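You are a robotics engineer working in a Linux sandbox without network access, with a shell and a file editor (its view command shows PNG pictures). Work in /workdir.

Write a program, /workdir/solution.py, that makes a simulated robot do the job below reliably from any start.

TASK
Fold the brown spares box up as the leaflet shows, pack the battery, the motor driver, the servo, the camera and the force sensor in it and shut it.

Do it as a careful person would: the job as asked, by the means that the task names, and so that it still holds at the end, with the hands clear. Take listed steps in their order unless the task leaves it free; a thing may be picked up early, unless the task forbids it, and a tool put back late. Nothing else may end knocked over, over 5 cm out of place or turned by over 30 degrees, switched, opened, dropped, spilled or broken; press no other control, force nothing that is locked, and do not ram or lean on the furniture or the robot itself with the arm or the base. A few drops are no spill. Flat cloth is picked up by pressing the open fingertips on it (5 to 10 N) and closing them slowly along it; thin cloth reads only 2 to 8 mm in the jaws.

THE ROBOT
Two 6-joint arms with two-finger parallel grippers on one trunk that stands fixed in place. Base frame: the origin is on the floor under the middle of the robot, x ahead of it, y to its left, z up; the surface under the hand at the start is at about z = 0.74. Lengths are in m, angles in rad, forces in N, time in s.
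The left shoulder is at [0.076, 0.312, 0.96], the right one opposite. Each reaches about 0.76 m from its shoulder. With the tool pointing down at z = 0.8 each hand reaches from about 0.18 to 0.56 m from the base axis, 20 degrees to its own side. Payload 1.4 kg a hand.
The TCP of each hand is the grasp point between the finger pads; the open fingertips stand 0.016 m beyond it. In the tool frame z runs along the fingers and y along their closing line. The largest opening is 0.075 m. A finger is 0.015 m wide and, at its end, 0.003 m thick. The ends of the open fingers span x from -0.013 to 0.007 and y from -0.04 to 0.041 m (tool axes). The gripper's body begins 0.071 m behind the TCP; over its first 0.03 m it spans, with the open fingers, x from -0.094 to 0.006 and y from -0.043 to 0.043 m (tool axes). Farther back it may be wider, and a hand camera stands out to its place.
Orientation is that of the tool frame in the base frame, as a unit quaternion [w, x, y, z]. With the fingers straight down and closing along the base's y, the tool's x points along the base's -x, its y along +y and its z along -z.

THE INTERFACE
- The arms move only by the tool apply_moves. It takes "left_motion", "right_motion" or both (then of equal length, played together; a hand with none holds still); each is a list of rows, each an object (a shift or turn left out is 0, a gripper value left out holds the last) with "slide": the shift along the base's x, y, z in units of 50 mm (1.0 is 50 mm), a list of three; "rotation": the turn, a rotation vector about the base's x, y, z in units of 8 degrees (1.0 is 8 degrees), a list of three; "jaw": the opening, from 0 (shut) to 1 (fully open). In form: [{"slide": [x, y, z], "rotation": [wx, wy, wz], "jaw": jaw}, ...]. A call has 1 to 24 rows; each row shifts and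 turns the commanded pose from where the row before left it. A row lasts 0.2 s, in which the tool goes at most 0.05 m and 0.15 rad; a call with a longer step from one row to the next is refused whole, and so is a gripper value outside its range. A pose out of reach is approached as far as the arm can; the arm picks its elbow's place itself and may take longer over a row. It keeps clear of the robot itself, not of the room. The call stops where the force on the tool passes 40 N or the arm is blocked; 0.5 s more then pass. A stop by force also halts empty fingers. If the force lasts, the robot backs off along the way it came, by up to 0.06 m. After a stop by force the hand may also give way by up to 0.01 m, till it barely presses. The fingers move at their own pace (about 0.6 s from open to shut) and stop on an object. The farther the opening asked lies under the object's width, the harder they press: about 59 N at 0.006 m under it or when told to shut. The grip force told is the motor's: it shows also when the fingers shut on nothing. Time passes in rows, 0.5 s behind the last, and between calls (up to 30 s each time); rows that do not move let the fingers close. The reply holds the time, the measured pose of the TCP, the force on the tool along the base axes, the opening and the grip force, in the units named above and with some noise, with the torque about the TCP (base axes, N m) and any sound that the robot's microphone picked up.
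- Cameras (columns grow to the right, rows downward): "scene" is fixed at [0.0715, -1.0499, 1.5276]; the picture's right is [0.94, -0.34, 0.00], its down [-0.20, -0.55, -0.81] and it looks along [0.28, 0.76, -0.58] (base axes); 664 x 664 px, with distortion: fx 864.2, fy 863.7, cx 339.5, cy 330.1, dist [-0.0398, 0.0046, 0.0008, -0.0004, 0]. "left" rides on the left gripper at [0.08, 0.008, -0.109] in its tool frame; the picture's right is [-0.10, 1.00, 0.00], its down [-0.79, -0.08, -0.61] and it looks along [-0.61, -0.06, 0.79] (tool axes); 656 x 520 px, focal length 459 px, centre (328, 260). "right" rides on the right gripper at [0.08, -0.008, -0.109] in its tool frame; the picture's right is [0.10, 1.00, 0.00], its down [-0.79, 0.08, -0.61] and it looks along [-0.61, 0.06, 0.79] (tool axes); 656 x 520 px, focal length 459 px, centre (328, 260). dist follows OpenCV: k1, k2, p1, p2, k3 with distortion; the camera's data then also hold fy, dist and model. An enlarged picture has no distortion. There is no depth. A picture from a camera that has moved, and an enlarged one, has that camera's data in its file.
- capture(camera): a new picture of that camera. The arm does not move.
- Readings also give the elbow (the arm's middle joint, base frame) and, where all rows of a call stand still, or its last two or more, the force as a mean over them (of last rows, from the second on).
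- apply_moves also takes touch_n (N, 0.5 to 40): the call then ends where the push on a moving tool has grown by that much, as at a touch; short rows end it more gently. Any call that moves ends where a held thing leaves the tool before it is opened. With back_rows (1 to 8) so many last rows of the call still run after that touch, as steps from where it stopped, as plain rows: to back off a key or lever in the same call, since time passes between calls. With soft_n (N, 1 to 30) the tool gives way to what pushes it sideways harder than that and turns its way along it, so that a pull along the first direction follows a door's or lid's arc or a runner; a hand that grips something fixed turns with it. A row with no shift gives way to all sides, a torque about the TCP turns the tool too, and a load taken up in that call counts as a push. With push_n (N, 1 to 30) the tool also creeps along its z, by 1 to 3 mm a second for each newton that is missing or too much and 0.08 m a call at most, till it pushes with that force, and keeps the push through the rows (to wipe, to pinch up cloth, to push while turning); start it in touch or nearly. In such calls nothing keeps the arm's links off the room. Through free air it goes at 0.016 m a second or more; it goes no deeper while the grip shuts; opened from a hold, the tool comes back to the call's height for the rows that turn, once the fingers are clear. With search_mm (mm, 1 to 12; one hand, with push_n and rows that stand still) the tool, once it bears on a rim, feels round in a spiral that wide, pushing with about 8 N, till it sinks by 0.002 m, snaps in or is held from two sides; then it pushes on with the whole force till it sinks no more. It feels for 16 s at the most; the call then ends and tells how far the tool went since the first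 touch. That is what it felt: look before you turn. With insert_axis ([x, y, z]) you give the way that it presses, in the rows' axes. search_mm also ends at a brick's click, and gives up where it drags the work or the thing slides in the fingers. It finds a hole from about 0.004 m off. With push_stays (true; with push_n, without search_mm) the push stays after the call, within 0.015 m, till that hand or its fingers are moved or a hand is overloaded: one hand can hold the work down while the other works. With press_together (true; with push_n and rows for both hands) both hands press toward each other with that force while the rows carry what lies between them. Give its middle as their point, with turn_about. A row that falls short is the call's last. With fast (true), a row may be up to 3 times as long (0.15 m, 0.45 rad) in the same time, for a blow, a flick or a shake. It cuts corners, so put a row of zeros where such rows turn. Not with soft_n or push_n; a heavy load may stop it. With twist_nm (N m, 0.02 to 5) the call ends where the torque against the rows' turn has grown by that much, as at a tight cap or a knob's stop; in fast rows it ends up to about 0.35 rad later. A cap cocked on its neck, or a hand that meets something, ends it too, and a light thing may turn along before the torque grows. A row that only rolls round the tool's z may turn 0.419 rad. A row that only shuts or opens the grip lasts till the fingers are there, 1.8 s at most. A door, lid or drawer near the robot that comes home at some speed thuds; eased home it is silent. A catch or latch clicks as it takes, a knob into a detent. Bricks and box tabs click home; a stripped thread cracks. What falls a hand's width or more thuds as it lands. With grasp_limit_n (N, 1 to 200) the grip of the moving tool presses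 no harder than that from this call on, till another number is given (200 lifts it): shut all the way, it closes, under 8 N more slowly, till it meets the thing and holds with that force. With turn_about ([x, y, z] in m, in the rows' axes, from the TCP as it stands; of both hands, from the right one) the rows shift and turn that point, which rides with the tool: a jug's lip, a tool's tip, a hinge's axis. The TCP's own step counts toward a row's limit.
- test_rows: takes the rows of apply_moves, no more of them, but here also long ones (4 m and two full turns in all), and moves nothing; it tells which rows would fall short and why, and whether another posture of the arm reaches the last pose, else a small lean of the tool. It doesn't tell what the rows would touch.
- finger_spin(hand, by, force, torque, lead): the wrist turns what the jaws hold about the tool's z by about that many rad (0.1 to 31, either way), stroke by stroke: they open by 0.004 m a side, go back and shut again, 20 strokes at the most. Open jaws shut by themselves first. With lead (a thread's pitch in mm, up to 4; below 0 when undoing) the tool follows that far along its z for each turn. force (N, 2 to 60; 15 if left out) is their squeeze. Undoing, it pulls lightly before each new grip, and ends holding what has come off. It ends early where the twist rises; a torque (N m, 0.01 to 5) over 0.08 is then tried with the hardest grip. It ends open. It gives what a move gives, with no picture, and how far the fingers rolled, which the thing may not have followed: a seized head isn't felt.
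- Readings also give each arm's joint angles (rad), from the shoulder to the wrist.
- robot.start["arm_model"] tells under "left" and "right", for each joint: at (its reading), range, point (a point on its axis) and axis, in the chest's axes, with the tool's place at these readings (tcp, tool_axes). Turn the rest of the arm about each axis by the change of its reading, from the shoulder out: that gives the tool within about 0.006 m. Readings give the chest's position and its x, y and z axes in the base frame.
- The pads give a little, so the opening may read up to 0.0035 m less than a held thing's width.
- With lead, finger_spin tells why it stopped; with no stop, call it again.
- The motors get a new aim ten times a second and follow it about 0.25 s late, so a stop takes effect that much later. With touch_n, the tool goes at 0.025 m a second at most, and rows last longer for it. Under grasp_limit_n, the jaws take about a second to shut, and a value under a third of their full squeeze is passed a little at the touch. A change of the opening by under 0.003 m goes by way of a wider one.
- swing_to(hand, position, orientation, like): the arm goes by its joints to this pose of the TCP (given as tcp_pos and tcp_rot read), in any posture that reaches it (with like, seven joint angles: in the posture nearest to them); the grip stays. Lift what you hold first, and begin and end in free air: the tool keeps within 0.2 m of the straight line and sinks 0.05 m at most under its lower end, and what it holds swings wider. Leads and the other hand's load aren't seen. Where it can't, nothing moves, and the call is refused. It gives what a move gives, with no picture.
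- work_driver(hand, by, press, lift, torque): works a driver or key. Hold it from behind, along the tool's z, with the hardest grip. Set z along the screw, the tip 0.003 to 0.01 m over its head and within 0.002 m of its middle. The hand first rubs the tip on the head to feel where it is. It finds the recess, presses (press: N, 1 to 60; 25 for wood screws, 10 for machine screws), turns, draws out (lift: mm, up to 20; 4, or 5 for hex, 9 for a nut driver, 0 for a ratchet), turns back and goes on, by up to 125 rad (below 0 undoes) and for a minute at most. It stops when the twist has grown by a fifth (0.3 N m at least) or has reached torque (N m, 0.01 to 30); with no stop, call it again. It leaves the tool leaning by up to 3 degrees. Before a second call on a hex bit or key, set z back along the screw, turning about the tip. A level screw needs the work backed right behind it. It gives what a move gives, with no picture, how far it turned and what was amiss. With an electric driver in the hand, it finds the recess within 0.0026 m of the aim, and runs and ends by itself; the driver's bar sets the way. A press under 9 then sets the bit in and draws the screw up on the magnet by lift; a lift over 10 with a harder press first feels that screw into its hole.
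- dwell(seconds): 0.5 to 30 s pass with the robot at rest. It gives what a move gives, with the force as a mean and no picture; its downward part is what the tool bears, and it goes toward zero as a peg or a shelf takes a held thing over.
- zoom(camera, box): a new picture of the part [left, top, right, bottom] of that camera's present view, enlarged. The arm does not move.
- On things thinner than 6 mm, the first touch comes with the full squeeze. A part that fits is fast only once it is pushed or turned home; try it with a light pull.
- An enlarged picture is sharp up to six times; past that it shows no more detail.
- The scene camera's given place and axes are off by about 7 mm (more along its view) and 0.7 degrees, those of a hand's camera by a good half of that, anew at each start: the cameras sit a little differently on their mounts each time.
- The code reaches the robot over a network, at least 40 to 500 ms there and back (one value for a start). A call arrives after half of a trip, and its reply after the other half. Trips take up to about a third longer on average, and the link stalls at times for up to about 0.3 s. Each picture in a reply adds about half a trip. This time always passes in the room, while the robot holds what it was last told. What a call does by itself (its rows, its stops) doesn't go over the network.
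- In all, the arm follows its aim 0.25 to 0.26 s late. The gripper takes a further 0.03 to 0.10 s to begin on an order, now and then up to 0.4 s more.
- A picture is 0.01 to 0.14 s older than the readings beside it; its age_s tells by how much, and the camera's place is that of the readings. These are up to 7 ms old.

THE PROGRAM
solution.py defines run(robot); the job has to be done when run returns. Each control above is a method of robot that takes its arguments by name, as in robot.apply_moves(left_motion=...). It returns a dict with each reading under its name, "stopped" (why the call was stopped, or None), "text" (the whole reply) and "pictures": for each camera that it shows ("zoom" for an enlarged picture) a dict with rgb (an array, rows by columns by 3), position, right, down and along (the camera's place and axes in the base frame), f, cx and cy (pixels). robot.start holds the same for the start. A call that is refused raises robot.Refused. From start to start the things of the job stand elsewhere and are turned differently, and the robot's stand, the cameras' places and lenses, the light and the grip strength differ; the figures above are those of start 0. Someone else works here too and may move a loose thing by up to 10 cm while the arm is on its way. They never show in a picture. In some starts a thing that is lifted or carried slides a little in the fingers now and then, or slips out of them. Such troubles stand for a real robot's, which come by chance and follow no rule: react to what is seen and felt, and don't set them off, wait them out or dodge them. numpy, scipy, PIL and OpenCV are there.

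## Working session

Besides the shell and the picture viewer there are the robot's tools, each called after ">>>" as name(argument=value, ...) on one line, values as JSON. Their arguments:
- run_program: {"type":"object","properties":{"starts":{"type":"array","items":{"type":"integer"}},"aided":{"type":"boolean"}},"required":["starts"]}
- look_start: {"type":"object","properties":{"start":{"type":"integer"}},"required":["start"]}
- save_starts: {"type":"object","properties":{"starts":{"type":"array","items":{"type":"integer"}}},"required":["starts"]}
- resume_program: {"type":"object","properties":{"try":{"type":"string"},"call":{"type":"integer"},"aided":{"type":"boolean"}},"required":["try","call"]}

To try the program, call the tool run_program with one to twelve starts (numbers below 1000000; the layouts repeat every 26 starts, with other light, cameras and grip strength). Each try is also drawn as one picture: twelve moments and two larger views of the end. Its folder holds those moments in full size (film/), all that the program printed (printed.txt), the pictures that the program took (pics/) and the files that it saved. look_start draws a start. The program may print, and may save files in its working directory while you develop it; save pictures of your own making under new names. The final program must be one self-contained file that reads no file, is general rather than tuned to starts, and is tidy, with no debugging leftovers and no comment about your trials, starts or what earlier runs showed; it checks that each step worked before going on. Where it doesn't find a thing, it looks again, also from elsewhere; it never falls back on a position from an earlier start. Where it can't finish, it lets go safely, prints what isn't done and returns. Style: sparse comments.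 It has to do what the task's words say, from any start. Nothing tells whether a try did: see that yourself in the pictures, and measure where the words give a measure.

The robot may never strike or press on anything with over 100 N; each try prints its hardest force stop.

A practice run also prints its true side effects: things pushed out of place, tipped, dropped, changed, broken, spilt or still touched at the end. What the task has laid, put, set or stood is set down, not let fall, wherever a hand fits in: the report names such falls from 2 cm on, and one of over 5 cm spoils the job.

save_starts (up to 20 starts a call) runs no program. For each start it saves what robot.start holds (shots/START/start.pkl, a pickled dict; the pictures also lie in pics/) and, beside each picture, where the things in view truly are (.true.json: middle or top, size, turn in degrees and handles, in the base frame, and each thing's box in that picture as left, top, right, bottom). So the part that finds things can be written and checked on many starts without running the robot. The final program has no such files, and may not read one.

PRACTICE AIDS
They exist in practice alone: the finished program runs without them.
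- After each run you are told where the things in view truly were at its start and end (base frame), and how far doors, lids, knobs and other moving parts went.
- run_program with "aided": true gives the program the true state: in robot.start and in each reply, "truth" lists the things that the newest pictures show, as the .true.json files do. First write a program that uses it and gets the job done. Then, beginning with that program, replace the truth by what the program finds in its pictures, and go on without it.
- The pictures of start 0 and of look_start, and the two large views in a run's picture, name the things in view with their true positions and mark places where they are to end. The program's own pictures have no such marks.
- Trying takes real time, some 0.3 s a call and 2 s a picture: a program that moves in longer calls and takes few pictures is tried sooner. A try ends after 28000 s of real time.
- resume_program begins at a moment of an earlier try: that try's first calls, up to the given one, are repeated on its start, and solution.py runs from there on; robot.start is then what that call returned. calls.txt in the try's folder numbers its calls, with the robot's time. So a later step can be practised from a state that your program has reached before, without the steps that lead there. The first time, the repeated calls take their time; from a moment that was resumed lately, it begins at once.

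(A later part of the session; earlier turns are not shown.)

```bash
cd /workdir && ls && wc -l src/*.py && cat mk && cat exp/f5.py && cat exp/rec.py
```

```text
__pycache__
exp
lg
mk
pics
py
runs
shots
solution.py
src
start0
tools
v
  120 src/a_geom.py
   91 src/b_view.py
  328 src/c_box.py
  267 src/d_arm.py
  201 src/e_bench.py
  329 src/g_fold.py
 1336 total
#!/bin/bash
# mk NAME [RUNDIRPREFIX CALL]
cat src/[a-y]_*.py exp/$1.py exp/rec.py > solution.py
[ -n "$2" ] && python3 - <<P >> solution.py
import pickle,glob,base64
S=pickle.load(open(glob.glob('runs/$2*')[0]+'/states.pkl','rb'))
print('_CALL=$3;_STATE=',base64.b64encode(S[$3]))
P
python3 -m py_compile solution.py
def run(robot):
    b=resumed(robot);b.look(b.left);b.site=on_table(0.378,0.0,0)
    b.fold_tray()
    for a in b.arms: b.let_go(a);b.park(a).go()
    b.scene()


import pickle as _pk, builtins as _bi, traceback as _tb
np.set_printoptions(precision=2,suppress=True,linewidth=200)
_LOG=open('log.txt','w')
def print(*a,**k):
    _bi.print(*a,**k,file=_LOG); _LOG.flush()
def _f(v): return ','.join(f'{x:.0f}' for x in v)
def _tn(n): return n[17:].replace('lid wing','wing').replace('lid flap','flap')
def _ab(n): return n if ' ' not in n else ''.join(w[0] for w in n.split())
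class Rec:
    def __init__(s,robot):
        s._r=robot; s.start=robot.start; s.Refused=robot.Refused; s.log=[]; s.n=0; s.ang={}; s.shown={}; s.box=None; s._add('start',{},robot.start)
    def _add(s,name,kw,r):
        d={k:v for k,v in r.items() if k!='pictures'}
        d['pictures']={c:{k:v for k,v in p.items() if k!='rgb'} for c,p in r.get('pictures',{}).items()}
        s.log.append((name,kw,d)); s.reply=r
        s.fresh=[_tn(t['name']) for t in r.get('truth',[])]
        for t in r.get('truth',[]):
            if 'now' in t and t['name'].startswith('brown'): s.ang[_tn(t['name'])]=t['now']
            if t['name']=='brown spares box': s.box=t
        if name in('apply_moves','dwell'):
            ex=[l for l in r['text'].split('\n') if not l.startswith(('left_','right_','chest','t:','left joints','right joints','stops so far'))]
            if ex: print('   !!',s.n,ex)
    def news(s):
        o=[f"box {_f(np.r_[np.array(s.box['centre'][:2])*1e3,s.box['yaw']])}"+(f"/tilt{s.box['tilt']}" if s.box['tilt'] else '')] if s.box else []
        for k,v in s.ang.items():
            if abs(v-s.shown.get(k,0))>0.9: s.shown[k]=v;o.append(f'{_ab(k)}={v:.0f}')
        return ' '.join(o)
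    def __getattr__(s,name):
        f=getattr(s._r,name)
        def g(**kw):
            r=f(**kw); s.n+=1; s._add(name,kw,r); return r
        return g
_play=Rig.play
def _p(s,**k):
    arms=[a for a in s.arms if a.rows]
    try: _play(s,**k)
    finally:
        B=inv(_BOX[0].pose) if _BOX else np.eye(4)
        print(f"#{s.robot.n} t{s.readings['t']:.0f}",*[f"{a.name[0]} {_f((B@a.goal)[:3,3]*1e3)} d {_f((B@a.pose-B@a.goal)[:3,3]*1e3)} F {_f(B[:3,:3]@a.force)} w{a.width:.1f}"+(f' LIM{a.slack(a.goal):.0f}' if a.slack(a.goal)<0 else '') for a in arms],'|',s.robot.news())
        if _BENCH:
            f=_io.BytesIO();_P(f).dump(_BENCH[0]);_STATES[s.robot.n]=f.getvalue()
Rig.play=_p
import io as _io, base64 as _b64
_STATES={};_BENCH=[]
class _P(_pk.Pickler):
    def persistent_id(s,o):
        if isinstance(o,Rec): return 'robot'
        if isinstance(o,type) and globals().get(o.__name__) is o and o.__module__==Rig.__module__: return o.__name__
class _U(_pk.Unpickler):
    def persistent_load(s,k): return _ROB[0] if k=='robot' else globals()[k]
_binit=Bench.__init__
def _bi2(s,r): _binit(s,r);_BENCH[:]=[s]
Bench.__init__=_bi2
def resumed(robot):
    b=_U(_io.BytesIO(_b64.b64decode(_STATE))).load();_BENCH[:]=[b];_BOX[:]=[b.box];robot.n=_CALL;b.rig.readings=dict(robot.start)
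    return b
_FITS=[];_BOX=[];_ROB=[]
_fit=Box.fit
def _ft(s,view,*a,**k):
    un=[n for n in NAMES if s.doubt[n]>2.5]; p0=view.pose
    pre=(s.pose,dict(s.angle),dict(s.doubt))
    due,found=_fit(s,view,*a,**k);_BOX[:]=[s];R=_ROB[0]
    if len(a)<3:
        _FITS.append(dict(n=R.n,i=len(R.log)-1,pre=pre,cam0=p0,args=a,post=(s.pose,dict(s.angle),dict(s.doubt)),cam=view.pose,free=np.packbits(view.free),truth=dict(R.ang),fresh=R.fresh,box=R.box))
    if len(a)<3: print(f"  #{R.n} fit {found.sum():.0f}/{due.sum():.0f} box {_f(s.pose[:2,3]*1e3)},{heading(s.pose):.1f} cam {_f(gap(p0,view.pose)*1e3)}",*[f"{_ab(n)}={s.angle[n]:.0f}~{s.doubt[n]:.0f}"+(f"({R.ang[n]:.0f})" if n in R.fresh else '') for n in NAMES[1:] if n in un or n in R.fresh and abs(s.angle[n]-R.ang[n])>4])
    return due,found
Box.fit=_ft
_run=run
def run(robot):
    R=Rec(robot);_ROB[:]=[R]
    try: _run(R)
    except Exception:
        print(_tb.format_exc())
    finally: _pk.dump(R.log,open('log.pkl','wb'));_pk.dump(_STATES,open('states.pkl','wb'));_pk.dump(_FITS,open('fits.pkl','wb'))
```

```bash
cd /workdir && cat src/a_geom.py src/d_arm.py
```

```text
"""Folds the brown spares box, packs the five parts in it and shuts it."""
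import itertools
import re

import cv2
import numpy as np
from scipy.optimize import least_squares

TABLE = 0.74
CARD = 0.003
ROW = 0.2


class Failed(Exception):
    pass


# Frames: 4 x 4 matrices, angles in degrees, mm() takes millimetres.

def unit(v):
    v = np.asarray(v, float)
    return v / (np.linalg.norm(v, axis=-1, keepdims=True) + 1e-12)


def dot(a, b):
    return np.sum(a * b, axis=-1)


def sind(deg):
    return np.sin(np.radians(deg))


def cosd(deg):
    return np.cos(np.radians(deg))


def atand(y, x):
    return np.degrees(np.arctan2(y, x))


def wrap(deg, period=360):
    return (deg + period / 2) % period - period / 2


def expm(w):
    return cv2.Rodrigues(np.array(w, float))[0]


def logm(R):
    v = np.array([R[2, 1] - R[1, 2], R[0, 2] - R[2, 0], R[1, 0] - R[0, 1]]) / 2
    s, c = np.linalg.norm(v), (np.trace(R) - 1) / 2
    if s < 1e-6:
        return v if c > 0 else cv2.Rodrigues(np.ascontiguousarray(R))[0].ravel()
    return v * np.arctan2(s, c) / s


def frame(R=None, p=(0, 0, 0)):
    T = np.eye(4)
    if R is not None:
        T[:3, :3] = R
    T[:3, 3] = p
    return T


def shift(x=0.0, y=0.0, z=0.0):
    return frame(None, (x, y, z))


def mm(x=0.0, y=0.0, z=0.0):
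    return frame(None, (x / 1000, y / 1000, z / 1000))


def turn(axis, deg):
    c, s = cosd(deg), sind(deg)
    i, j = (axis + 1) % 3, (axis + 2) % 3
    T = np.eye(4)
    T[i, i], T[i, j], T[j, i], T[j, j] = c, -s, s, c
    return T


def rx(deg):
    return turn(0, deg)


def ry(deg):
    return turn(1, deg)


def rz(deg):
    return turn(2, deg)


def inv(T):
    return frame(T[:3, :3].T, -T[:3, :3].T @ T[:3, 3])


def apply(T, points):
    return np.asarray(points, float) @ T[:3, :3].T + T[:3, 3]


def gap(A, B):
    return np.r_[B[:3, 3] - A[:3, 3], logm(B[:3, :3] @ A[:3, :3].T)]


def nudged(T, step):
    return frame(expm(step[3:]) @ T[:3, :3], T[:3, 3] + step[:3])


def blend(A, B, s):
    return nudged(A, s * gap(A, B))


def heading(T):
    return atand(T[1, 0], T[0, 0])


def on_table(x, y, yaw=0.0):
    return shift(x, y, TABLE) @ rz(yaw)


# The arms. Poses are those of the fingertips' middle, with the tool's axes.

DOWN = ry(180)
TIP = mm(z=16)
LOW = np.array([-148, -88, 28, -88, -88, -118])
HIGH = np.array([148, 118, 175, 88, 88, 118])
STIFFNESS = np.array([250, 230, 190, 19, 19, 11])
SAG = np.array([0.04, 0.1, 0.3])
# Spread of the errors: joint zeros, shoulder place, camera place and turn, sag.
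SPREAD = np.r_[[2.0] * 6, [0.008] * 3, [0.004] * 3, [0.008] * 3, 0.7 * SAG]
# Balls (x, y, z, radius) that cover a finger and the rest of the hand.
FINGER_BALLS = np.array([(0, 2, -6, 6), (2, 4, -16, 7), (-9, 2, -16, 6), (0, 6, -30, 9), (-16, 2, -30, 7), (-2, 9, -46, 12),
                         (-24, 3, -46, 9), (-4, 11, -68, 15), (-32, 6, -68, 14)])
HAND_BALLS = np.array([(-20, 25, -105, 25), (-20, -25, -105, 25), (-68, 25, -105, 25), (-68, -25, -105, 25),
                       (-44, 0, -145, 33), (-44, 0, -185, 38), (40, 0, -130, 10), (88, 0, -135, 18)])


class Stopped(Failed):
    pass


class OutOfReach(Failed):
    pass


def links(side, q):
    shoulder = shift(0.06, 0.3 * side, 0.96) @ rz(q[0]) @ shift(0.02) @ ry(q[1])
    elbow = shoulder @ shift(z=0.264) @ ry(q[2] - 90)
    wrist = elbow @ shift(0.245, 0, 0.06) @ ry(q[3])
    cross = wrist @ shift(0.074) @ rz(-q[4])
    return np.array([shoulder, elbow, wrist, cross, cross @ rx(q[5]) @ shift(0.1663, 0, -0.044) @ ry(90)])


def joints(side, tcp):
    w = apply(tcp, (-0.044, 0, -0.1663)) - (0.06, 0.3 * side, 0.96)
    q0 = atand(w[1], w[0])
    local = rz(-q0) @ tcp
    z = local[:3, 2]
    pitch, q4 = atand(-z[2], z[0]), -atand(z[1], np.hypot(z[0], z[2]))
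    y = (rz(q4) @ ry(-pitch) @ local)[:3, 1]
    r, h = np.hypot(w[0], w[1]) - 0.02 - 0.074 * cosd(pitch), w[2] + 0.074 * sind(pitch)
    a, b, d = 0.264, np.hypot(0.245, 0.06), np.hypot(r, h)
    q1 = atand(r, h) - np.degrees(np.arccos(np.clip((a * a + d * d - b * b) / (2 * a * d), -1, 1)))
    bend = np.degrees(np.arccos(np.clip((d * d - a * a - b * b) / (2 * a * b), -1, 1)))
    q2 = bend + atand(0.06, 0.245)
    return np.array([q0, q1, q2, pitch - q1 - q2 + 90, q4, atand(y[2], y[1])])


def sag_torques(side, q):
    r = links(side, np.r_[0, q[1:]])[:, 0, 3]
    places = np.array([(r[0] + r[1]) / 2, (r[1] + r[2]) / 2, r[3] + 0.45 * (r[3] - r[2])])
    return np.array([np.array([12.8, 8.8, 13.9])[i:] @ (places[i:] - r[i]) for i in range(3)])


def apart(balls, others):
    distance = np.linalg.norm(balls[:, None, :3] - others[None, :, :3], axis=2)
    return (distance - balls[:, None, 3] - others[None, :, 3]).min()


class Arm:
    def __init__(self, rig, name):
        self.rig, self.name, self.side = rig, name, 1 if name == "left" else -1
        self.errors, self.bias = np.zeros(len(SPREAD)), np.zeros(3)
        self.mount = inv(self.read()) @ View(rig.robot.start["pictures"][name]).pose
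        self.opening = min(75.0, self.width)
        self.restart()

    def restart(self):
        self.sent, self.goal, self.push, self.rows = self.read(), self.pose, np.zeros(3), []

    def resync(self):
        """At rest in free air the reading tells where the command stands, which a stop may have shifted."""
        lag = np.linalg.norm(gap(self.sent, self.read()) * (1, 1, 1, 0.1, 0.1, 0.1))
        if not self.push.any() and np.linalg.norm(self.force) < 12:
            self.sent = blend(self.sent, self.read(), 1 if lag > 0.009 else 0.15)

    def read(self):
        w, *v = self.rig.readings[f"{self.name}_tcp_rot"]
        return frame(expm(unit(v) * 2 * np.arctan2(np.linalg.norm(v), w)), self.rig.readings[f"{self.name}_tcp_pos"])

    @property
    def pose(self):
        return shift(*self.bias) @ self.true(self.read(), self.errors)

    @property
    def width(self):
        return self.rig.readings[f"{self.name}_grip_width"] * 1000

    @property
    def force(self):
        return np.array(self.rig.readings[f"{self.name}_ft_force"])

    def drift(self, q, errors):
        return errors[:6] + np.r_[0, (SAG + errors[15:]) * sag_torques(self.side, q), 0, 0]

    def true(self, tcp, errors):
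        q = joints(self.side, tcp)
        return shift(*errors[6:9]) @ links(self.side, q + self.drift(q, errors))[-1] @ TIP

    def camera(self, errors):
        return inv(TIP) @ nudged(self.mount, errors[9:15])

    def posture(self, pose):
        q = joints(self.side, shift(*-self.errors[6:9] - self.bias) @ pose @ inv(TIP))
        return q - self.drift(q, self.errors)

    def placed(self, q):
        return shift(*self.errors[6:9] + self.bias) @ links(self.side, q + self.drift(q, self.errors))[-1] @ TIP

    def believed(self, pose):
        return links(self.side, self.posture(pose))[-1] @ TIP

    def slack(self, pose):
        q = self.posture(pose)
        return min((q - LOW).min(), (HIGH - q).min(), (q[2] - LOW[2] - 5) / 2)

    def balls(self, pose, opening=None):
        finger = FINGER_BALLS + (0, (self.opening if opening is None else opening) / 2, 0, 0)
        hand = np.r_[finger, finger * (1, -1, 1, 1), HAND_BALLS] / 1000
        _, elbow, wrist, _, _ = links(self.side, joints(self.side, pose @ inv(TIP)))
        forearm = np.r_[np.linspace(wrist[:3, 3], elbow[:3, 3], 5), [apply(wrist, (0.07, 0, 0.06))]]
        return np.r_[np.c_[apply(pose, hand[:, :3]), hand[:, 3]], np.c_[forearm, [0.042] * 6]]

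    def order(self, pose, push):
        """The command that takes the tip to the pose and makes the soft joints push there."""
        q = self.posture(pose)
        if push.any():
            tips = np.array([(links(self.side, q + step)[-1] @ TIP)[:3, 3] for step in np.r_[[[0] * 6], np.eye(6) / 100]])
            q = q + np.degrees((tips[1:] - tips[0]) / np.radians(0.01) @ push / STIFFNESS)
        q[1] -= max(0, LOW[2] - q[2]) / 2
        return links(self.side, np.clip(q, LOW, HIGH))[-1]

    def to(self, *poses, speed=0.17, push=(0, 0, 0)):
        """Queues an eased motion through the poses; the push (N) builds up on the way to the first."""
        poses = [self.goal, *poses]
        pushes = np.r_[[self.push], np.broadcast_to(push, (len(poses) - 1, 3))]
        steps = np.array([gap(a, b) for a, b in zip(poses, poses[1:])])
        changes = [steps[:, :3] / speed, steps[:, 3:] / 0.66, np.diff(pushes, axis=0) / 60]
        times = np.r_[0, np.cumsum(np.linalg.norm(changes, axis=2).max(0) + 1e-6)]
        pace = np.convolve(np.ones(int(np.ceil(times[-1] / ROW))), np.ones(1 + int(speed / 0.05)))
        for place in np.interp(np.cumsum(pace) / pace.sum() * times[-1], times, np.arange(len(poses))):
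            i = min(int(place), len(steps) - 1)
            s = place - i
            self.rows.append((nudged(poses[i], s * steps[i]), (1 - s) * pushes[i] + s * pushes[i + 1], self.opening))
        self.goal, self.push = poses[-1], pushes[-1]
        return self

    def step(self, pose):
        self.goal = pose
        return self.wait(1)

    def land(self, pose):
        return self.to(mm(z=8) @ pose, speed=0.14).to(pose, speed=0.021)

    def press(self, newtons):
        return self.to(self.goal, speed=0.05, push=(0, 0, -newtons))

    def jaw(self, opening, rows=0):
        self.opening = float(np.clip(opening, 0, 75))
        return self.wait(rows)

    def wait(self, rows):
        self.rows += [(self.goal, self.push, self.opening)] * rows
        return self

    def go(self, **options):
        self.rig.play(**options)
        return self

    def take(self, count):
        rows = []
        for pose, push, opening in self.rows[:count]:
            step = gap(self.sent, self.order(pose, push))
            step /= max(1, np.linalg.norm(step[:3]) / 0.049, np.linalg.norm(step[3:]) / 0.148)
            self.sent = nudged(self.sent, step)
            rows.append({"slide": (step[:3] / 0.05).tolist(), "rotation": (np.degrees(step[3:]) / 8).tolist(), "jaw": opening / 75})
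        return rows

    def view(self):
        view = View(self.rig.robot.capture(camera=self.name)["pictures"][self.name])
        view.arm, view.tcp, view.opening = self, view.pose @ inv(self.mount), self.width
        self.aim(view)
        mate = self.rig.other(self)
        view.hide(mate.balls(mate.pose))
        return view

    def aim(self, view):
        tip = self.true(view.tcp, self.errors)
        view.pose = tip @ self.camera(self.errors)
        view.hide_hand(tip, view.opening)

    def trust(self, view):
        """Takes over where the fitted view says the tip is."""
        bias = gap(self.true(view.tcp, self.errors), view.pose @ inv(self.camera(self.errors)))[:3]
        self.goal, self.bias = shift(*bias - self.bias) @ self.goal, bias

    def tip_pixels(self, view, errors):
        tips = apply(inv(self.camera(errors)), [(0.006, s * (view.opening / 2000 + 0.0019), 0) for s in (-1, 1)])
        return view.centre + view.focal * tips[:, :2] / tips[:, 2:]


class Rig:
    def __init__(self, robot):
        self.robot, self.readings, self.clicks = robot, {}, 0
        self.note(robot.start)
        self.left, self.right = self.arms = Arm(self, "left"), Arm(self, "right")

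    def other(self, arm):
        return self.left if arm is self.right else self.right

    def note(self, reply):
        self.readings.update(reply, pictures=None)
        self.clicks += "click" in reply.get("text", "")

    def play(self, carrying=False, **options):
        """Runs what both arms have queued. Card easing in the jaws stops a call, too, but not the motion."""
        arms = [arm for arm in self.arms if arm.rows or arm.push.any()]
        left = max((len(arm.rows) for arm in arms), default=0)
        for arm in arms:
            arm.wait(left - len(arm.rows))
        while left:
            count = int(np.ceil(left / np.ceil(left / 24)))
            reply = self.robot.apply_moves(**{f"{arm.name}_motion": arm.take(count) for arm in arms}, **options)
            self.note(reply)
            trouble = reply["stopped"] or "hand out of reach" in reply["text"] and "an arm fell short"
            eased = re.search(r"row (\d+).*held thing left", reply["text"])
            if trouble and (carrying or not eased):
                for arm in self.arms:
                    arm.restart()
                raise Stopped(trouble)
            count = max(1, int(eased[1])) if eased else count
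            left -= count
            for arm in self.arms:
                arm.rows, arm.sent = arm.rows[count:], arm.read() if eased else arm.sent

    def rest(self, seconds):
        self.note(self.robot.dwell(seconds=seconds))

    def calibrate(self, groups):
        """Fits the arms' errors to groups of (box pose, fitted views) and returns the corrected box poses."""
        size = len(SPREAD)
        noise = np.diag(np.r_[[0.0006] * 3, [0.002] * 3] ** 2)
        whiten = {view: np.linalg.inv(np.linalg.cholesky(view.covariance[:6, :6] + noise)) for _, views in groups for view in views}

        def corrected(x):
            return [shift(*move[:2] / 20) @ pose @ rz(10 * move[2]) for (pose, _), move in zip(groups, x[2 * size:].reshape(-1, 3))]

        def misses(x):
            errors = dict(zip(self.arms, x[:2 * size].reshape(2, -1) * SPREAD))
            result = []
            for (_, views), pose in zip(groups, corrected(x)):
                for view in views:
                    arm = view.arm
                    camera = arm.true(view.tcp, errors[arm]) @ arm.camera(errors[arm])
                    result += [*whiten[view] @ gap(camera, pose @ view.in_box)]
                    for seen, due in zip(view.tips, arm.tip_pixels(view, errors[arm])):
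                        result += [] if seen is None else [*(seen - due) / 0.7]
            return np.r_[x, 2.5 * np.arcsinh(np.array(result) / 2.5)]

        guess = np.r_[self.left.errors / SPREAD, self.right.errors / SPREAD, np.zeros(3 * len(groups))]
        x = least_squares(misses, guess, method="lm", ftol=1e-3).x
        for arm, errors in zip(self.arms, x[:2 * size].reshape(2, -1) * SPREAD):
            arm.errors, arm.bias = errors, np.zeros(3)
            arm.goal = arm.true(arm.sent, errors)
        return corrected(x)
```

```bash
cd /workdir && cat src/g_fold.py
```

```text
# Folding.

FRONT = ("front wall", "wall top", "inner wall")


class Stance:
    """A hand with its jaws across a crease. Places are in mm in the crease's frame; a positive lean is inward."""

    def __init__(self, box, arm, name, along, flip, sway):
        self.box, self.arm, self.name, self.along = box, arm, name, -along * np.sign(flip)
        self.grip = rx(sway) @ rz(flip) @ DOWN
        self.cost = 0.25 * abs(sway) + 0.06 * abs(along)
        self.renew()

    def renew(self):
        self.hinge = self.box.hinge(self.name)

    def at(self, x, z, lean, beside=0.0):
        return self.hinge @ mm(x, self.along, z) @ ry(-lean) @ mm(beside) @ self.grip


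class Folder(Bench):
    def nearer(self, end):
        """The hand on the side of the lid (1) or of the front wall (-1)."""
        return self.left if end * self.box.pose[1, 1] > 0 else self.right

    def stances(self, name, arms, sways):
        places = (16,) if name == "wall top" else (0, -25, 25) if "wing" in name else (0, -25, 25, -50, 50)
        stances = [Stance(self.box, arm, name, *rest) for arm in arms for rest in itertools.product(places, (90, -90), sways)]
        return sorted(stances, key=lambda stance: stance.cost)

    def bear(self, arm, newtons):
        """Presses down until the reading shows about that force."""
        (arm if arm.push.any() else arm.press(0.6 * newtons)).go()
        for _ in range(4):
            lack = newtons - arm.force[2]
            if -7 < lack < 4:
                break
            more = np.clip(0.7 * lack - arm.push[2], 0.3 * newtons, 1.5 * newtons) / -arm.push[2]
            arm.to(arm.goal, speed=0.05, push=more * arm.push).go()

    def standing(self):
        cloud = self.box.cloud()
        return np.r_[cloud[cloud[:, 2] > TABLE + 0.008], [(0, 0, 0)]]

    def hold_for(self, worker, ways, spots):
        """Pins the blank with the other hand at one of the spots and returns which way then suits the worker."""
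        holder, standing, swept, holds = self.rig.other(worker), self.standing(), [], []
        for number, (cost, opening, way) in enumerate(ways):
            if len(swept) < 12 and all(self.possible(worker, pose, opening, other=False) for pose in way):
                swept.append((cost, np.concatenate([worker.balls(worker.believed(pose), opening) for pose in way]), number))
        for (cost, x, y), yaw, lean in itertools.product(spots, range(0, 360, 30), (0, -15, 15, -30, 30)):
            place = mm(x, y, 3) @ rz(yaw) @ ry(lean) @ DOWN
            pose = self.box.pose @ place
            if all(self.possible(holder, mm(z=z) @ pose, 85, False, standing) for z in (0, 40)):
                holds.append((cost + 0.2 * abs(lean), holder.balls(holder.believed(pose), 75), place))
        if holder.push.any():
            holds.append((-25, holder.balls(holder.believed(holder.goal), 75), None))
        if not swept or not holds:
            raise OutOfReach("the hands cannot both reach the blank")
        (_, one, number), (_, two, place) = min(itertools.product(swept, holds), key=lambda pair: (
            pair[0][0] + pair[1][0] + 2000 * max(0, 0.038 - apart(pair[0][1], pair[1][1]))))
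        print('hold', len(swept), len(holds), f'{apart(one, two):.3f}', ways[number][0], place is None)
        if place is not None:
            self.let_go(worker)
            self.let_go(holder)
            self.confirm(self.travel(holder.jaw(75), mm(z=40) @ self.box.pose @ place))
            self.bear(holder.land(self.box.pose @ place), 22)
        return number

    def drag(self, goal):
        """Slides the blank toward the goal under lightly pressed fingertips."""
        box, standing = self.box, self.standing()
        for arm in self.arms:
            self.let_go(arm)
        grips = sorted((100 * (1 - share) + abs(lean) + 0.1 * np.hypot(x, y - 60), share, x, y, yaw, lean) for share, x, y, yaw, lean
                       in itertools.product((1, 0.5), (0, -45, 45), (0, 60, 120, 200), range(0, 360, 30), (0, -15, 15, -30, 30)))
        for (_, share, x, y, yaw, lean), arm in itertools.product(grips, self.arms):
            grip, end = mm(x, y, 3) @ rz(yaw) @ ry(lean) @ DOWN, blend(box.pose, goal, share)
            poses = [mm(z=z) @ pose @ grip for pose in (box.pose, end) for z in (0, 40)]
            if all(arm.slack(pose) > 6 and self.possible(arm, pose, 75) for pose in poses):
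                if self.possible(arm, poses[0], 85, cloud=standing):
                    break
        else:
            raise Failed("the blank is out of reach")
        self.park(self.rig.other(arm)).go()
        self.confirm(self.travel(arm.jaw(75), poses[1]))
        arm.land(box.pose @ grip).press(7).go()
        held, aim = inv(box.pose) @ arm.pose, end @ grip
        self.lost = True
        for _ in range(3):
            arm.to(aim, speed=0.08, push=arm.push).go()
            now = arm.pose @ inv(held)
            box.pose = on_table(*now[:2, 3], heading(now))
            aim = blend(box.pose, end, 0.8) @ inv(box.pose) @ aim
        lifted = self.within_reach(arm, mm(z=90) @ box.pose @ grip)
        self.look(arm.to(box.pose @ grip).to(lifted), 0.03, 8)

    def solo(self, name, approach, leaning, leans, opening):
        """For work with one hand: the stance that gets farthest through the leans, and the last lean that it reaches."""
        for arm in self.arms:
            self.let_go(arm)
        best = (-np.inf, None, None)
        for stance in self.stances(name, self.arms, (0, -8, 8, -16, 16)):
            arm = stance.arm
            if best[0] < leans[-1] + 3 - stance.cost and all(self.possible(arm, stance.at(*place), opening) for place in approach):
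                reached = list(itertools.takewhile(lambda lean: self.possible(arm, stance.at(*leaning(lean)), opening), leans))
                if reached:
                    ease = min(15, *(arm.slack(stance.at(*place)) for place in (*approach, leaning(reached[-1])))) / 5
                    best = max(best, (reached[-1] - stance.cost + ease, stance, reached[-1]), key=lambda entry: entry[0])
        _, stance, lean = best
        if stance is None:
            raise OutOfReach(f"the {name} is out of reach")
        print('solo', name, stance.arm.name, stance.along, stance.cost, lean)
        self.confirm(self.travel(stance.arm.jaw(75), stance.at(*approach[0])))
        stance.renew()
        return stance.arm, stance, lean

    def pry(self, name, width):
        """Lifts a flat panel's edge: one finger holds the blank down, the other bites the edge, the hand rolls."""
        arm, stance, lean = self.solo(name, [(width - 32, 28, -4)], lambda lean: (width - 70, 1.5, lean, 36), range(2, 39, 4), 75)
        self.bear(arm.land(stance.at(width - 32, 0.5, -3.5)), 25)
        arm.jaw(width + 4).step(stance.at(width - 32, 0, -2)).wait(2).go(grasp_limit_n=15)
        heel, behind = width - 32 - arm.width / 2, arm.width - width
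        for roll in np.linspace(0, lean, 7)[1:]:
            span = np.sqrt(width ** 2 - (behind * sind(roll)) ** 2) + behind * cosd(roll)
            arm.step(stance.at(heel, 1 - roll / 9, roll, span / 2)).jaw(width - 10)
        self.box.expect(name, 16, 6)
        arm.wait(2).go()
        self.look(arm.jaw(75, 1).to(stance.at(width - 32, 35, 0)).go(grasp_limit_n=200))

    @staticmethod
    def scoop(stance, x, z, depth):
        """Brings the outer fingertip under a raised edge and shuts the jaws over it."""
        arm = stance.arm.land(stance.at(x + 5 - depth * sind(8), z - depth, -8, -22))
        return arm.to(stance.at(x - depth * sind(8), z - depth, -8, -8), speed=0.12).jaw(0, 1)

    def bend(self, name):
        """Shuts the jaws on a pried panel so that it stands between them, and folds it over with the wrist."""
        box, width = self.box, PANELS[name].width

        def edge():
            return width * cosd(box.angle[name]) + 7 * (box.angle[name] > 35), width * sind(box.angle[name])

        def holding(angle, radius=width - 18):
            return radius * cosd(angle), radius * sind(angle), angle - 90

        x, z = edge()
        arm, stance, lean = self.solo(name, [(x + 5, z + 20, -8, -37), (x + 5, 0, -8, -22)], lambda lean: holding(90 + lean), range(5, 36, 5), 40)
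        x, z = edge()
        depth = min(z, 18)
        rising = [stance.at((width - depth / sind(a) / 2) * cosd(a), width * sind(a) - depth, 0) for a in (45, 60, 75) if a > box.angle[name]]
        over = [stance.at(*holding(90 + lean * share, width - depth)) for share in (0, 0.5, 1)]
        box.expect(name, 55, 10)
        arm.jaw(45).to(stance.at(x + 5, z + 12, -8, -22))
        self.scoop(stance, x, z, depth).to(*rising, over[0], speed=0.06, push=(0, 0, -3)).go()
        arm.to(*over[1:], speed=0.06, push=arm.push).go()
        arm.to(over[0], stance.at(*holding(82, width - depth)), push=arm.push).jaw(4, 1).jaw(8, 1).jaw(12, 1).jaw(75, 2)
        self.look(arm.to(self.within_reach(arm, stance.at(8, width + 35, 0))), 0.025, 6)

    def crease(self, name, angle, seconds):
        """Pins the blank with one finger, draws the other over the standing panel and leans on it with that one."""
        box, width, ears = self.box, PANELS[name].width, [ear for ear in NAMES if PANELS[ear].parent == name]
        heel = min(4 - width, width * cosd(min(box.angle[name], 80)) - 70)
        most = atand((width - 10) * sind(135), (width - 10) * cosd(135) - heel)
        angle = 140 if ears and heel > -54 else angle
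        arm, stance, lean = self.solo(name, [(heel + 4, width + 16, 6, 37.5)], lambda lean: (heel, 1.5, lean, 37 - lean / 2),
                                      np.linspace(12, min(most, 36), 7), 70)

        def astride(opening, roll):
            arm.jaw(opening).step(stance.at(heel, 1.5, roll, opening / 2))

        first, last = (-heel * sind(a) / sind(a - lean) for a in (132, angle))
        self.bear(arm.to(stance.at(heel + 4, 20, 6, 37.5)).land(stance.at(heel, 1.5, 6, 37.5)), 22)
        box.expect(name, 0.56 * angle, 10)
        for ear in ears:
            box.expect(ear, -8, 8)
        for opening, roll in zip(np.linspace(70, first, 8), np.arange(12, 60, 5)):
            astride(opening, min(roll, lean))
        if ears and angle > 140:
            self.bear(arm.to(arm.goal, speed=0.04, push=arm.push - 4 * stance.hinge[:3, 0]), 31)
        for opening in np.linspace(first, last, 2 + int((first - last) / 6))[1:]:
            astride(opening, lean)
            arm.wait(1)
        arm.go(carrying=True)
        self.rig.rest(seconds)
        print('held', self.rig.robot.news(), heel, lean)
        arm.press(12)
        for opening, roll in zip(np.linspace(last, 90, 6)[1:], np.linspace(lean, 4, 5)):
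            astride(min(opening, 75), roll)
        self.look(arm.to(stance.at(heel + 8, 15, 2, 37.5), self.within_reach(arm, stance.at(0, width + 35, 0))), 0.025, 6)

    def fold_ear(self, name, stop):
        """Takes the ear loosely between the fingers and turns it in with the wrist."""
        box, end, start = self.box, 1 if "back" in name else -1, self.box.angle[name]
        arm = self.nearer(end)

        def way(ahead, short, flip, sway):
            poses = []
            for angle, lead in [(start, ahead), *((angle, 0) for angle in np.linspace(start + 30, stop - short, 6))]:
                now, aimed = (box.frame(name, {name: a}) @ PANELS[name].hinge for a in (angle, angle + lead))
                over = rx(-90 if now[2, 1] > 0 else 90) @ mm(28 if flip == 0 else 36, 0, 4) @ ry(sway) @ rz(flip) @ DOWN
                poses.append(frame((aimed @ over)[:3, :3], (now @ over)[:3, 3]))
            return [mm(z=30) @ poses[0], *poses]

        styles = sorted((0.3 * ahead + 0.5 * short + 0.3 * abs(sway), ahead, short, flip, sway)
                        for ahead, short, flip, sway in itertools.product((0, 25), (0, 20), (0, 180), (0, -12, 12, -24, 24)))
        spots = [(0.05 * y, x, -end * y) for x in (-35, 0, 35) for y in (30, 115, 160)]
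        style = styles[self.hold_for(arm, [(style[0], 15, way(*style[1:])) for style in styles], spots)]
        hover, low, *turning = way(*style[1:])
        self.travel(arm.jaw(34), hover)
        box.expect(name, 68, 8)
        arm.to(low, speed=0.12).jaw(5, 1).to(*turning).wait(6).go()
        arm.to(*turning[-2:2:-1]).jaw(20).to(self.within_reach(arm, mm(z=45) @ turning[3]))

    def front_spot(self, angles, radius, outward=1.5):
        T = inv(self.box.hinge("front wall")) @ self.box.frame("inner wall", zip(FRONT, angles))
        return apply(T, np.array([0, -141.4 - radius, -outward]) / 1000)[::2] * 1000

    def front_stance(self):
        arm = self.nearer(-1)
        stances = self.stances("front wall", [arm], (0, -10, 10))
        ways = [(stance.cost, 50, [stance.at(80, 60, -20), stance.at(20, 90, -10), stance.at(-20, 55, 0), stance.at(0, 20, 12)])
                for stance in stances]
        stance = stances[self.hold_for(arm, ways, [(abs(x) / 5 + y / 4, x, y) for x in (-30, 0, 30) for y in (40, 60, 115)])]
        stance.renew()
        return stance

    def raise_front(self):
        stance = self.front_stance()
        x, z = self.front_spot([self.box.angle[name] for name in FRONT], 46, 0)
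        depth = min(z, 14)
        way = [stance.at(*self.front_spot(angles, 46 - depth, 0), -8)
               for angles in ((0, 28, 20), (0, 42, 28), (15, 36, 28), (35, 26, 18), (50, 18, 12), (25, 24, 14))]
        self.travel(stance.arm.jaw(45), stance.at(x + 5, z + 12, -8, -22))
        for name, angle in zip(FRONT, (10, 22, 10)):
            self.box.expect(name, angle, 6)
        self.look(self.scoop(stance, x, z, depth).to(*way, speed=0.06).jaw(50, 1).to(stance.at(75, 100, -20)))

    def roll_front(self):
        """Sweeps the front wall up and the inner wall over the ears, and squeezes them until the tabs click home."""
        box, stance, clicks = self.box, self.front_stance(), self.rig.clicks
        arm, now = stance.arm, np.array([box.angle[name] for name in FRONT])
        x, z = self.front_spot(now, 39, 12)
        self.travel(arm.jaw(45), stance.at(x + 12, z + 28, -20, 25)).to(stance.at(x + 8 * (now.sum() < 90), z, -20, 25))
        way = ((now, -20), ((30, 26, 16), -20), ((50, 34, 18), -20), ((68, 42, 22), -15), ((78, 48, 26), -8), ((84, 58, 36), 0))
        arm.to(*(stance.at(*self.front_spot(np.maximum(angles, now), 38), lean, 24) for angles, lean in way), speed=0.06)
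        for name, angle in zip(FRONT, (52, 35, 50)):
            box.expect(name, angle, 10)
        arm.go()
        for _ in range(20):
            z = (inv(stance.hinge) @ arm.pose)[2, 3] * 1000
            dip = np.degrees(np.arcsin(np.clip((51 - z) / 36, -1, 1)))
            if dip > 35:
                break
            opening = 9 + 35 * cosd(dip + 14)
            arm.jaw(opening).to(stance.at(5 - opening / 2, z - 11, 0), speed=0.03).go()
        else:
            raise Stopped("the inner wall sticks on the ears")
        arm.jaw(20).to(stance.at(-15, 18, 2, 10), speed=0.03).go()
        arm.jaw(0).to(stance.at(-8.5, 12, 4, 6), speed=0.03).wait(3).go(grasp_limit_n=15)
        for lean in (10, 17, 24):
            if self.rig.clicks == clicks:
                arm.to(stance.at(-8, 10, lean, (5 + 20 * sind(lean)) / cosd(lean)), push=(0, 0, -8)).go(grasp_limit_n=200)
        if self.rig.clicks > clicks:
            for name in (*FRONT, "left front ear", "right front ear", "left side", "right side"):
                box.expect(name, 90, 2)
        self.look(arm.jaw(40).to(stance.at(-3.5, 24, 0)).to(stance.at(0, 95, 0)).jaw(75, 1).go(grasp_limit_n=200))

    def insist(self, complaint, done, step, tries=5, settled=True):
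        """Repeats a step, with the blank at its working place, until it has worked."""
        for attempt in range(tries):
            try:
                if done():
                    return
                if settled:
                    self.settle()
                step(attempt)
            except Stopped:
                self.back_off()
            except OutOfReach:
                self.drag(shift(-0.01 * (attempt % 3)) @ self.site)
        if not done():
            raise Failed(complaint)

    def settle(self):
        def placed():
            self.measured()
            off = gap(self.box.pose, self.site)
            return abs(off[0]) < 0.028 and abs(off[1]) < 0.035 and abs(off[5]) < 0.15

        self.insist("the blank would not slide into place", placed, lambda attempt: self.drag(self.site), 8, False)

    def lift_edge(self, name, width):
        self.insist(f"the {name} would not lift", lambda: width * sind(min(self.measured(name), 90)) > 10.5,
                    lambda attempt: self.pry(name, width), tries=8)

    def stand_up(self, name, least, angle):
        def raised(attempt):
            self.lift_edge(name, PANELS[name].width)
            self.bend(name)

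        self.insist(f"the {name} would not rise", lambda: self.measured(name) > 42, raised)
        self.insist(f"the {name} would not stay up", lambda: self.measured(name) > least,
                    lambda attempt: self.crease(name, angle + attempt, 2 + attempt))

    def fold_tray(self):
        for name in ("right side", "left side"):
            self.stand_up(name, 84.5, 156)
        for name in ("left front ear", "right front ear", "right back ear", "left back ear"):
            self.insist(f"the {name} would not stay in", lambda: self.box.angle[name] > 55 and self.measured(name) > 55,
                        lambda attempt: self.fold_ear(name, 145))

        def roll(attempt):
            def step(attempt):
                self.lift_edge("wall top", 53)
                self.raise_front()

            self.insist("the front wall would not rise", lambda: sum(map(self.measured, FRONT)) > 28, step)
            self.roll_front()

        self.insist("the inner wall's tabs would not go home", lambda: sum(map(self.measured, FRONT)) > 255, roll, tries=2)

    def fold_lid(self):
        for name in ("left wing", "right wing"):
            self.stand_up(name, 85, 152)
        self.stand_up("flap", 70, 140)
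```

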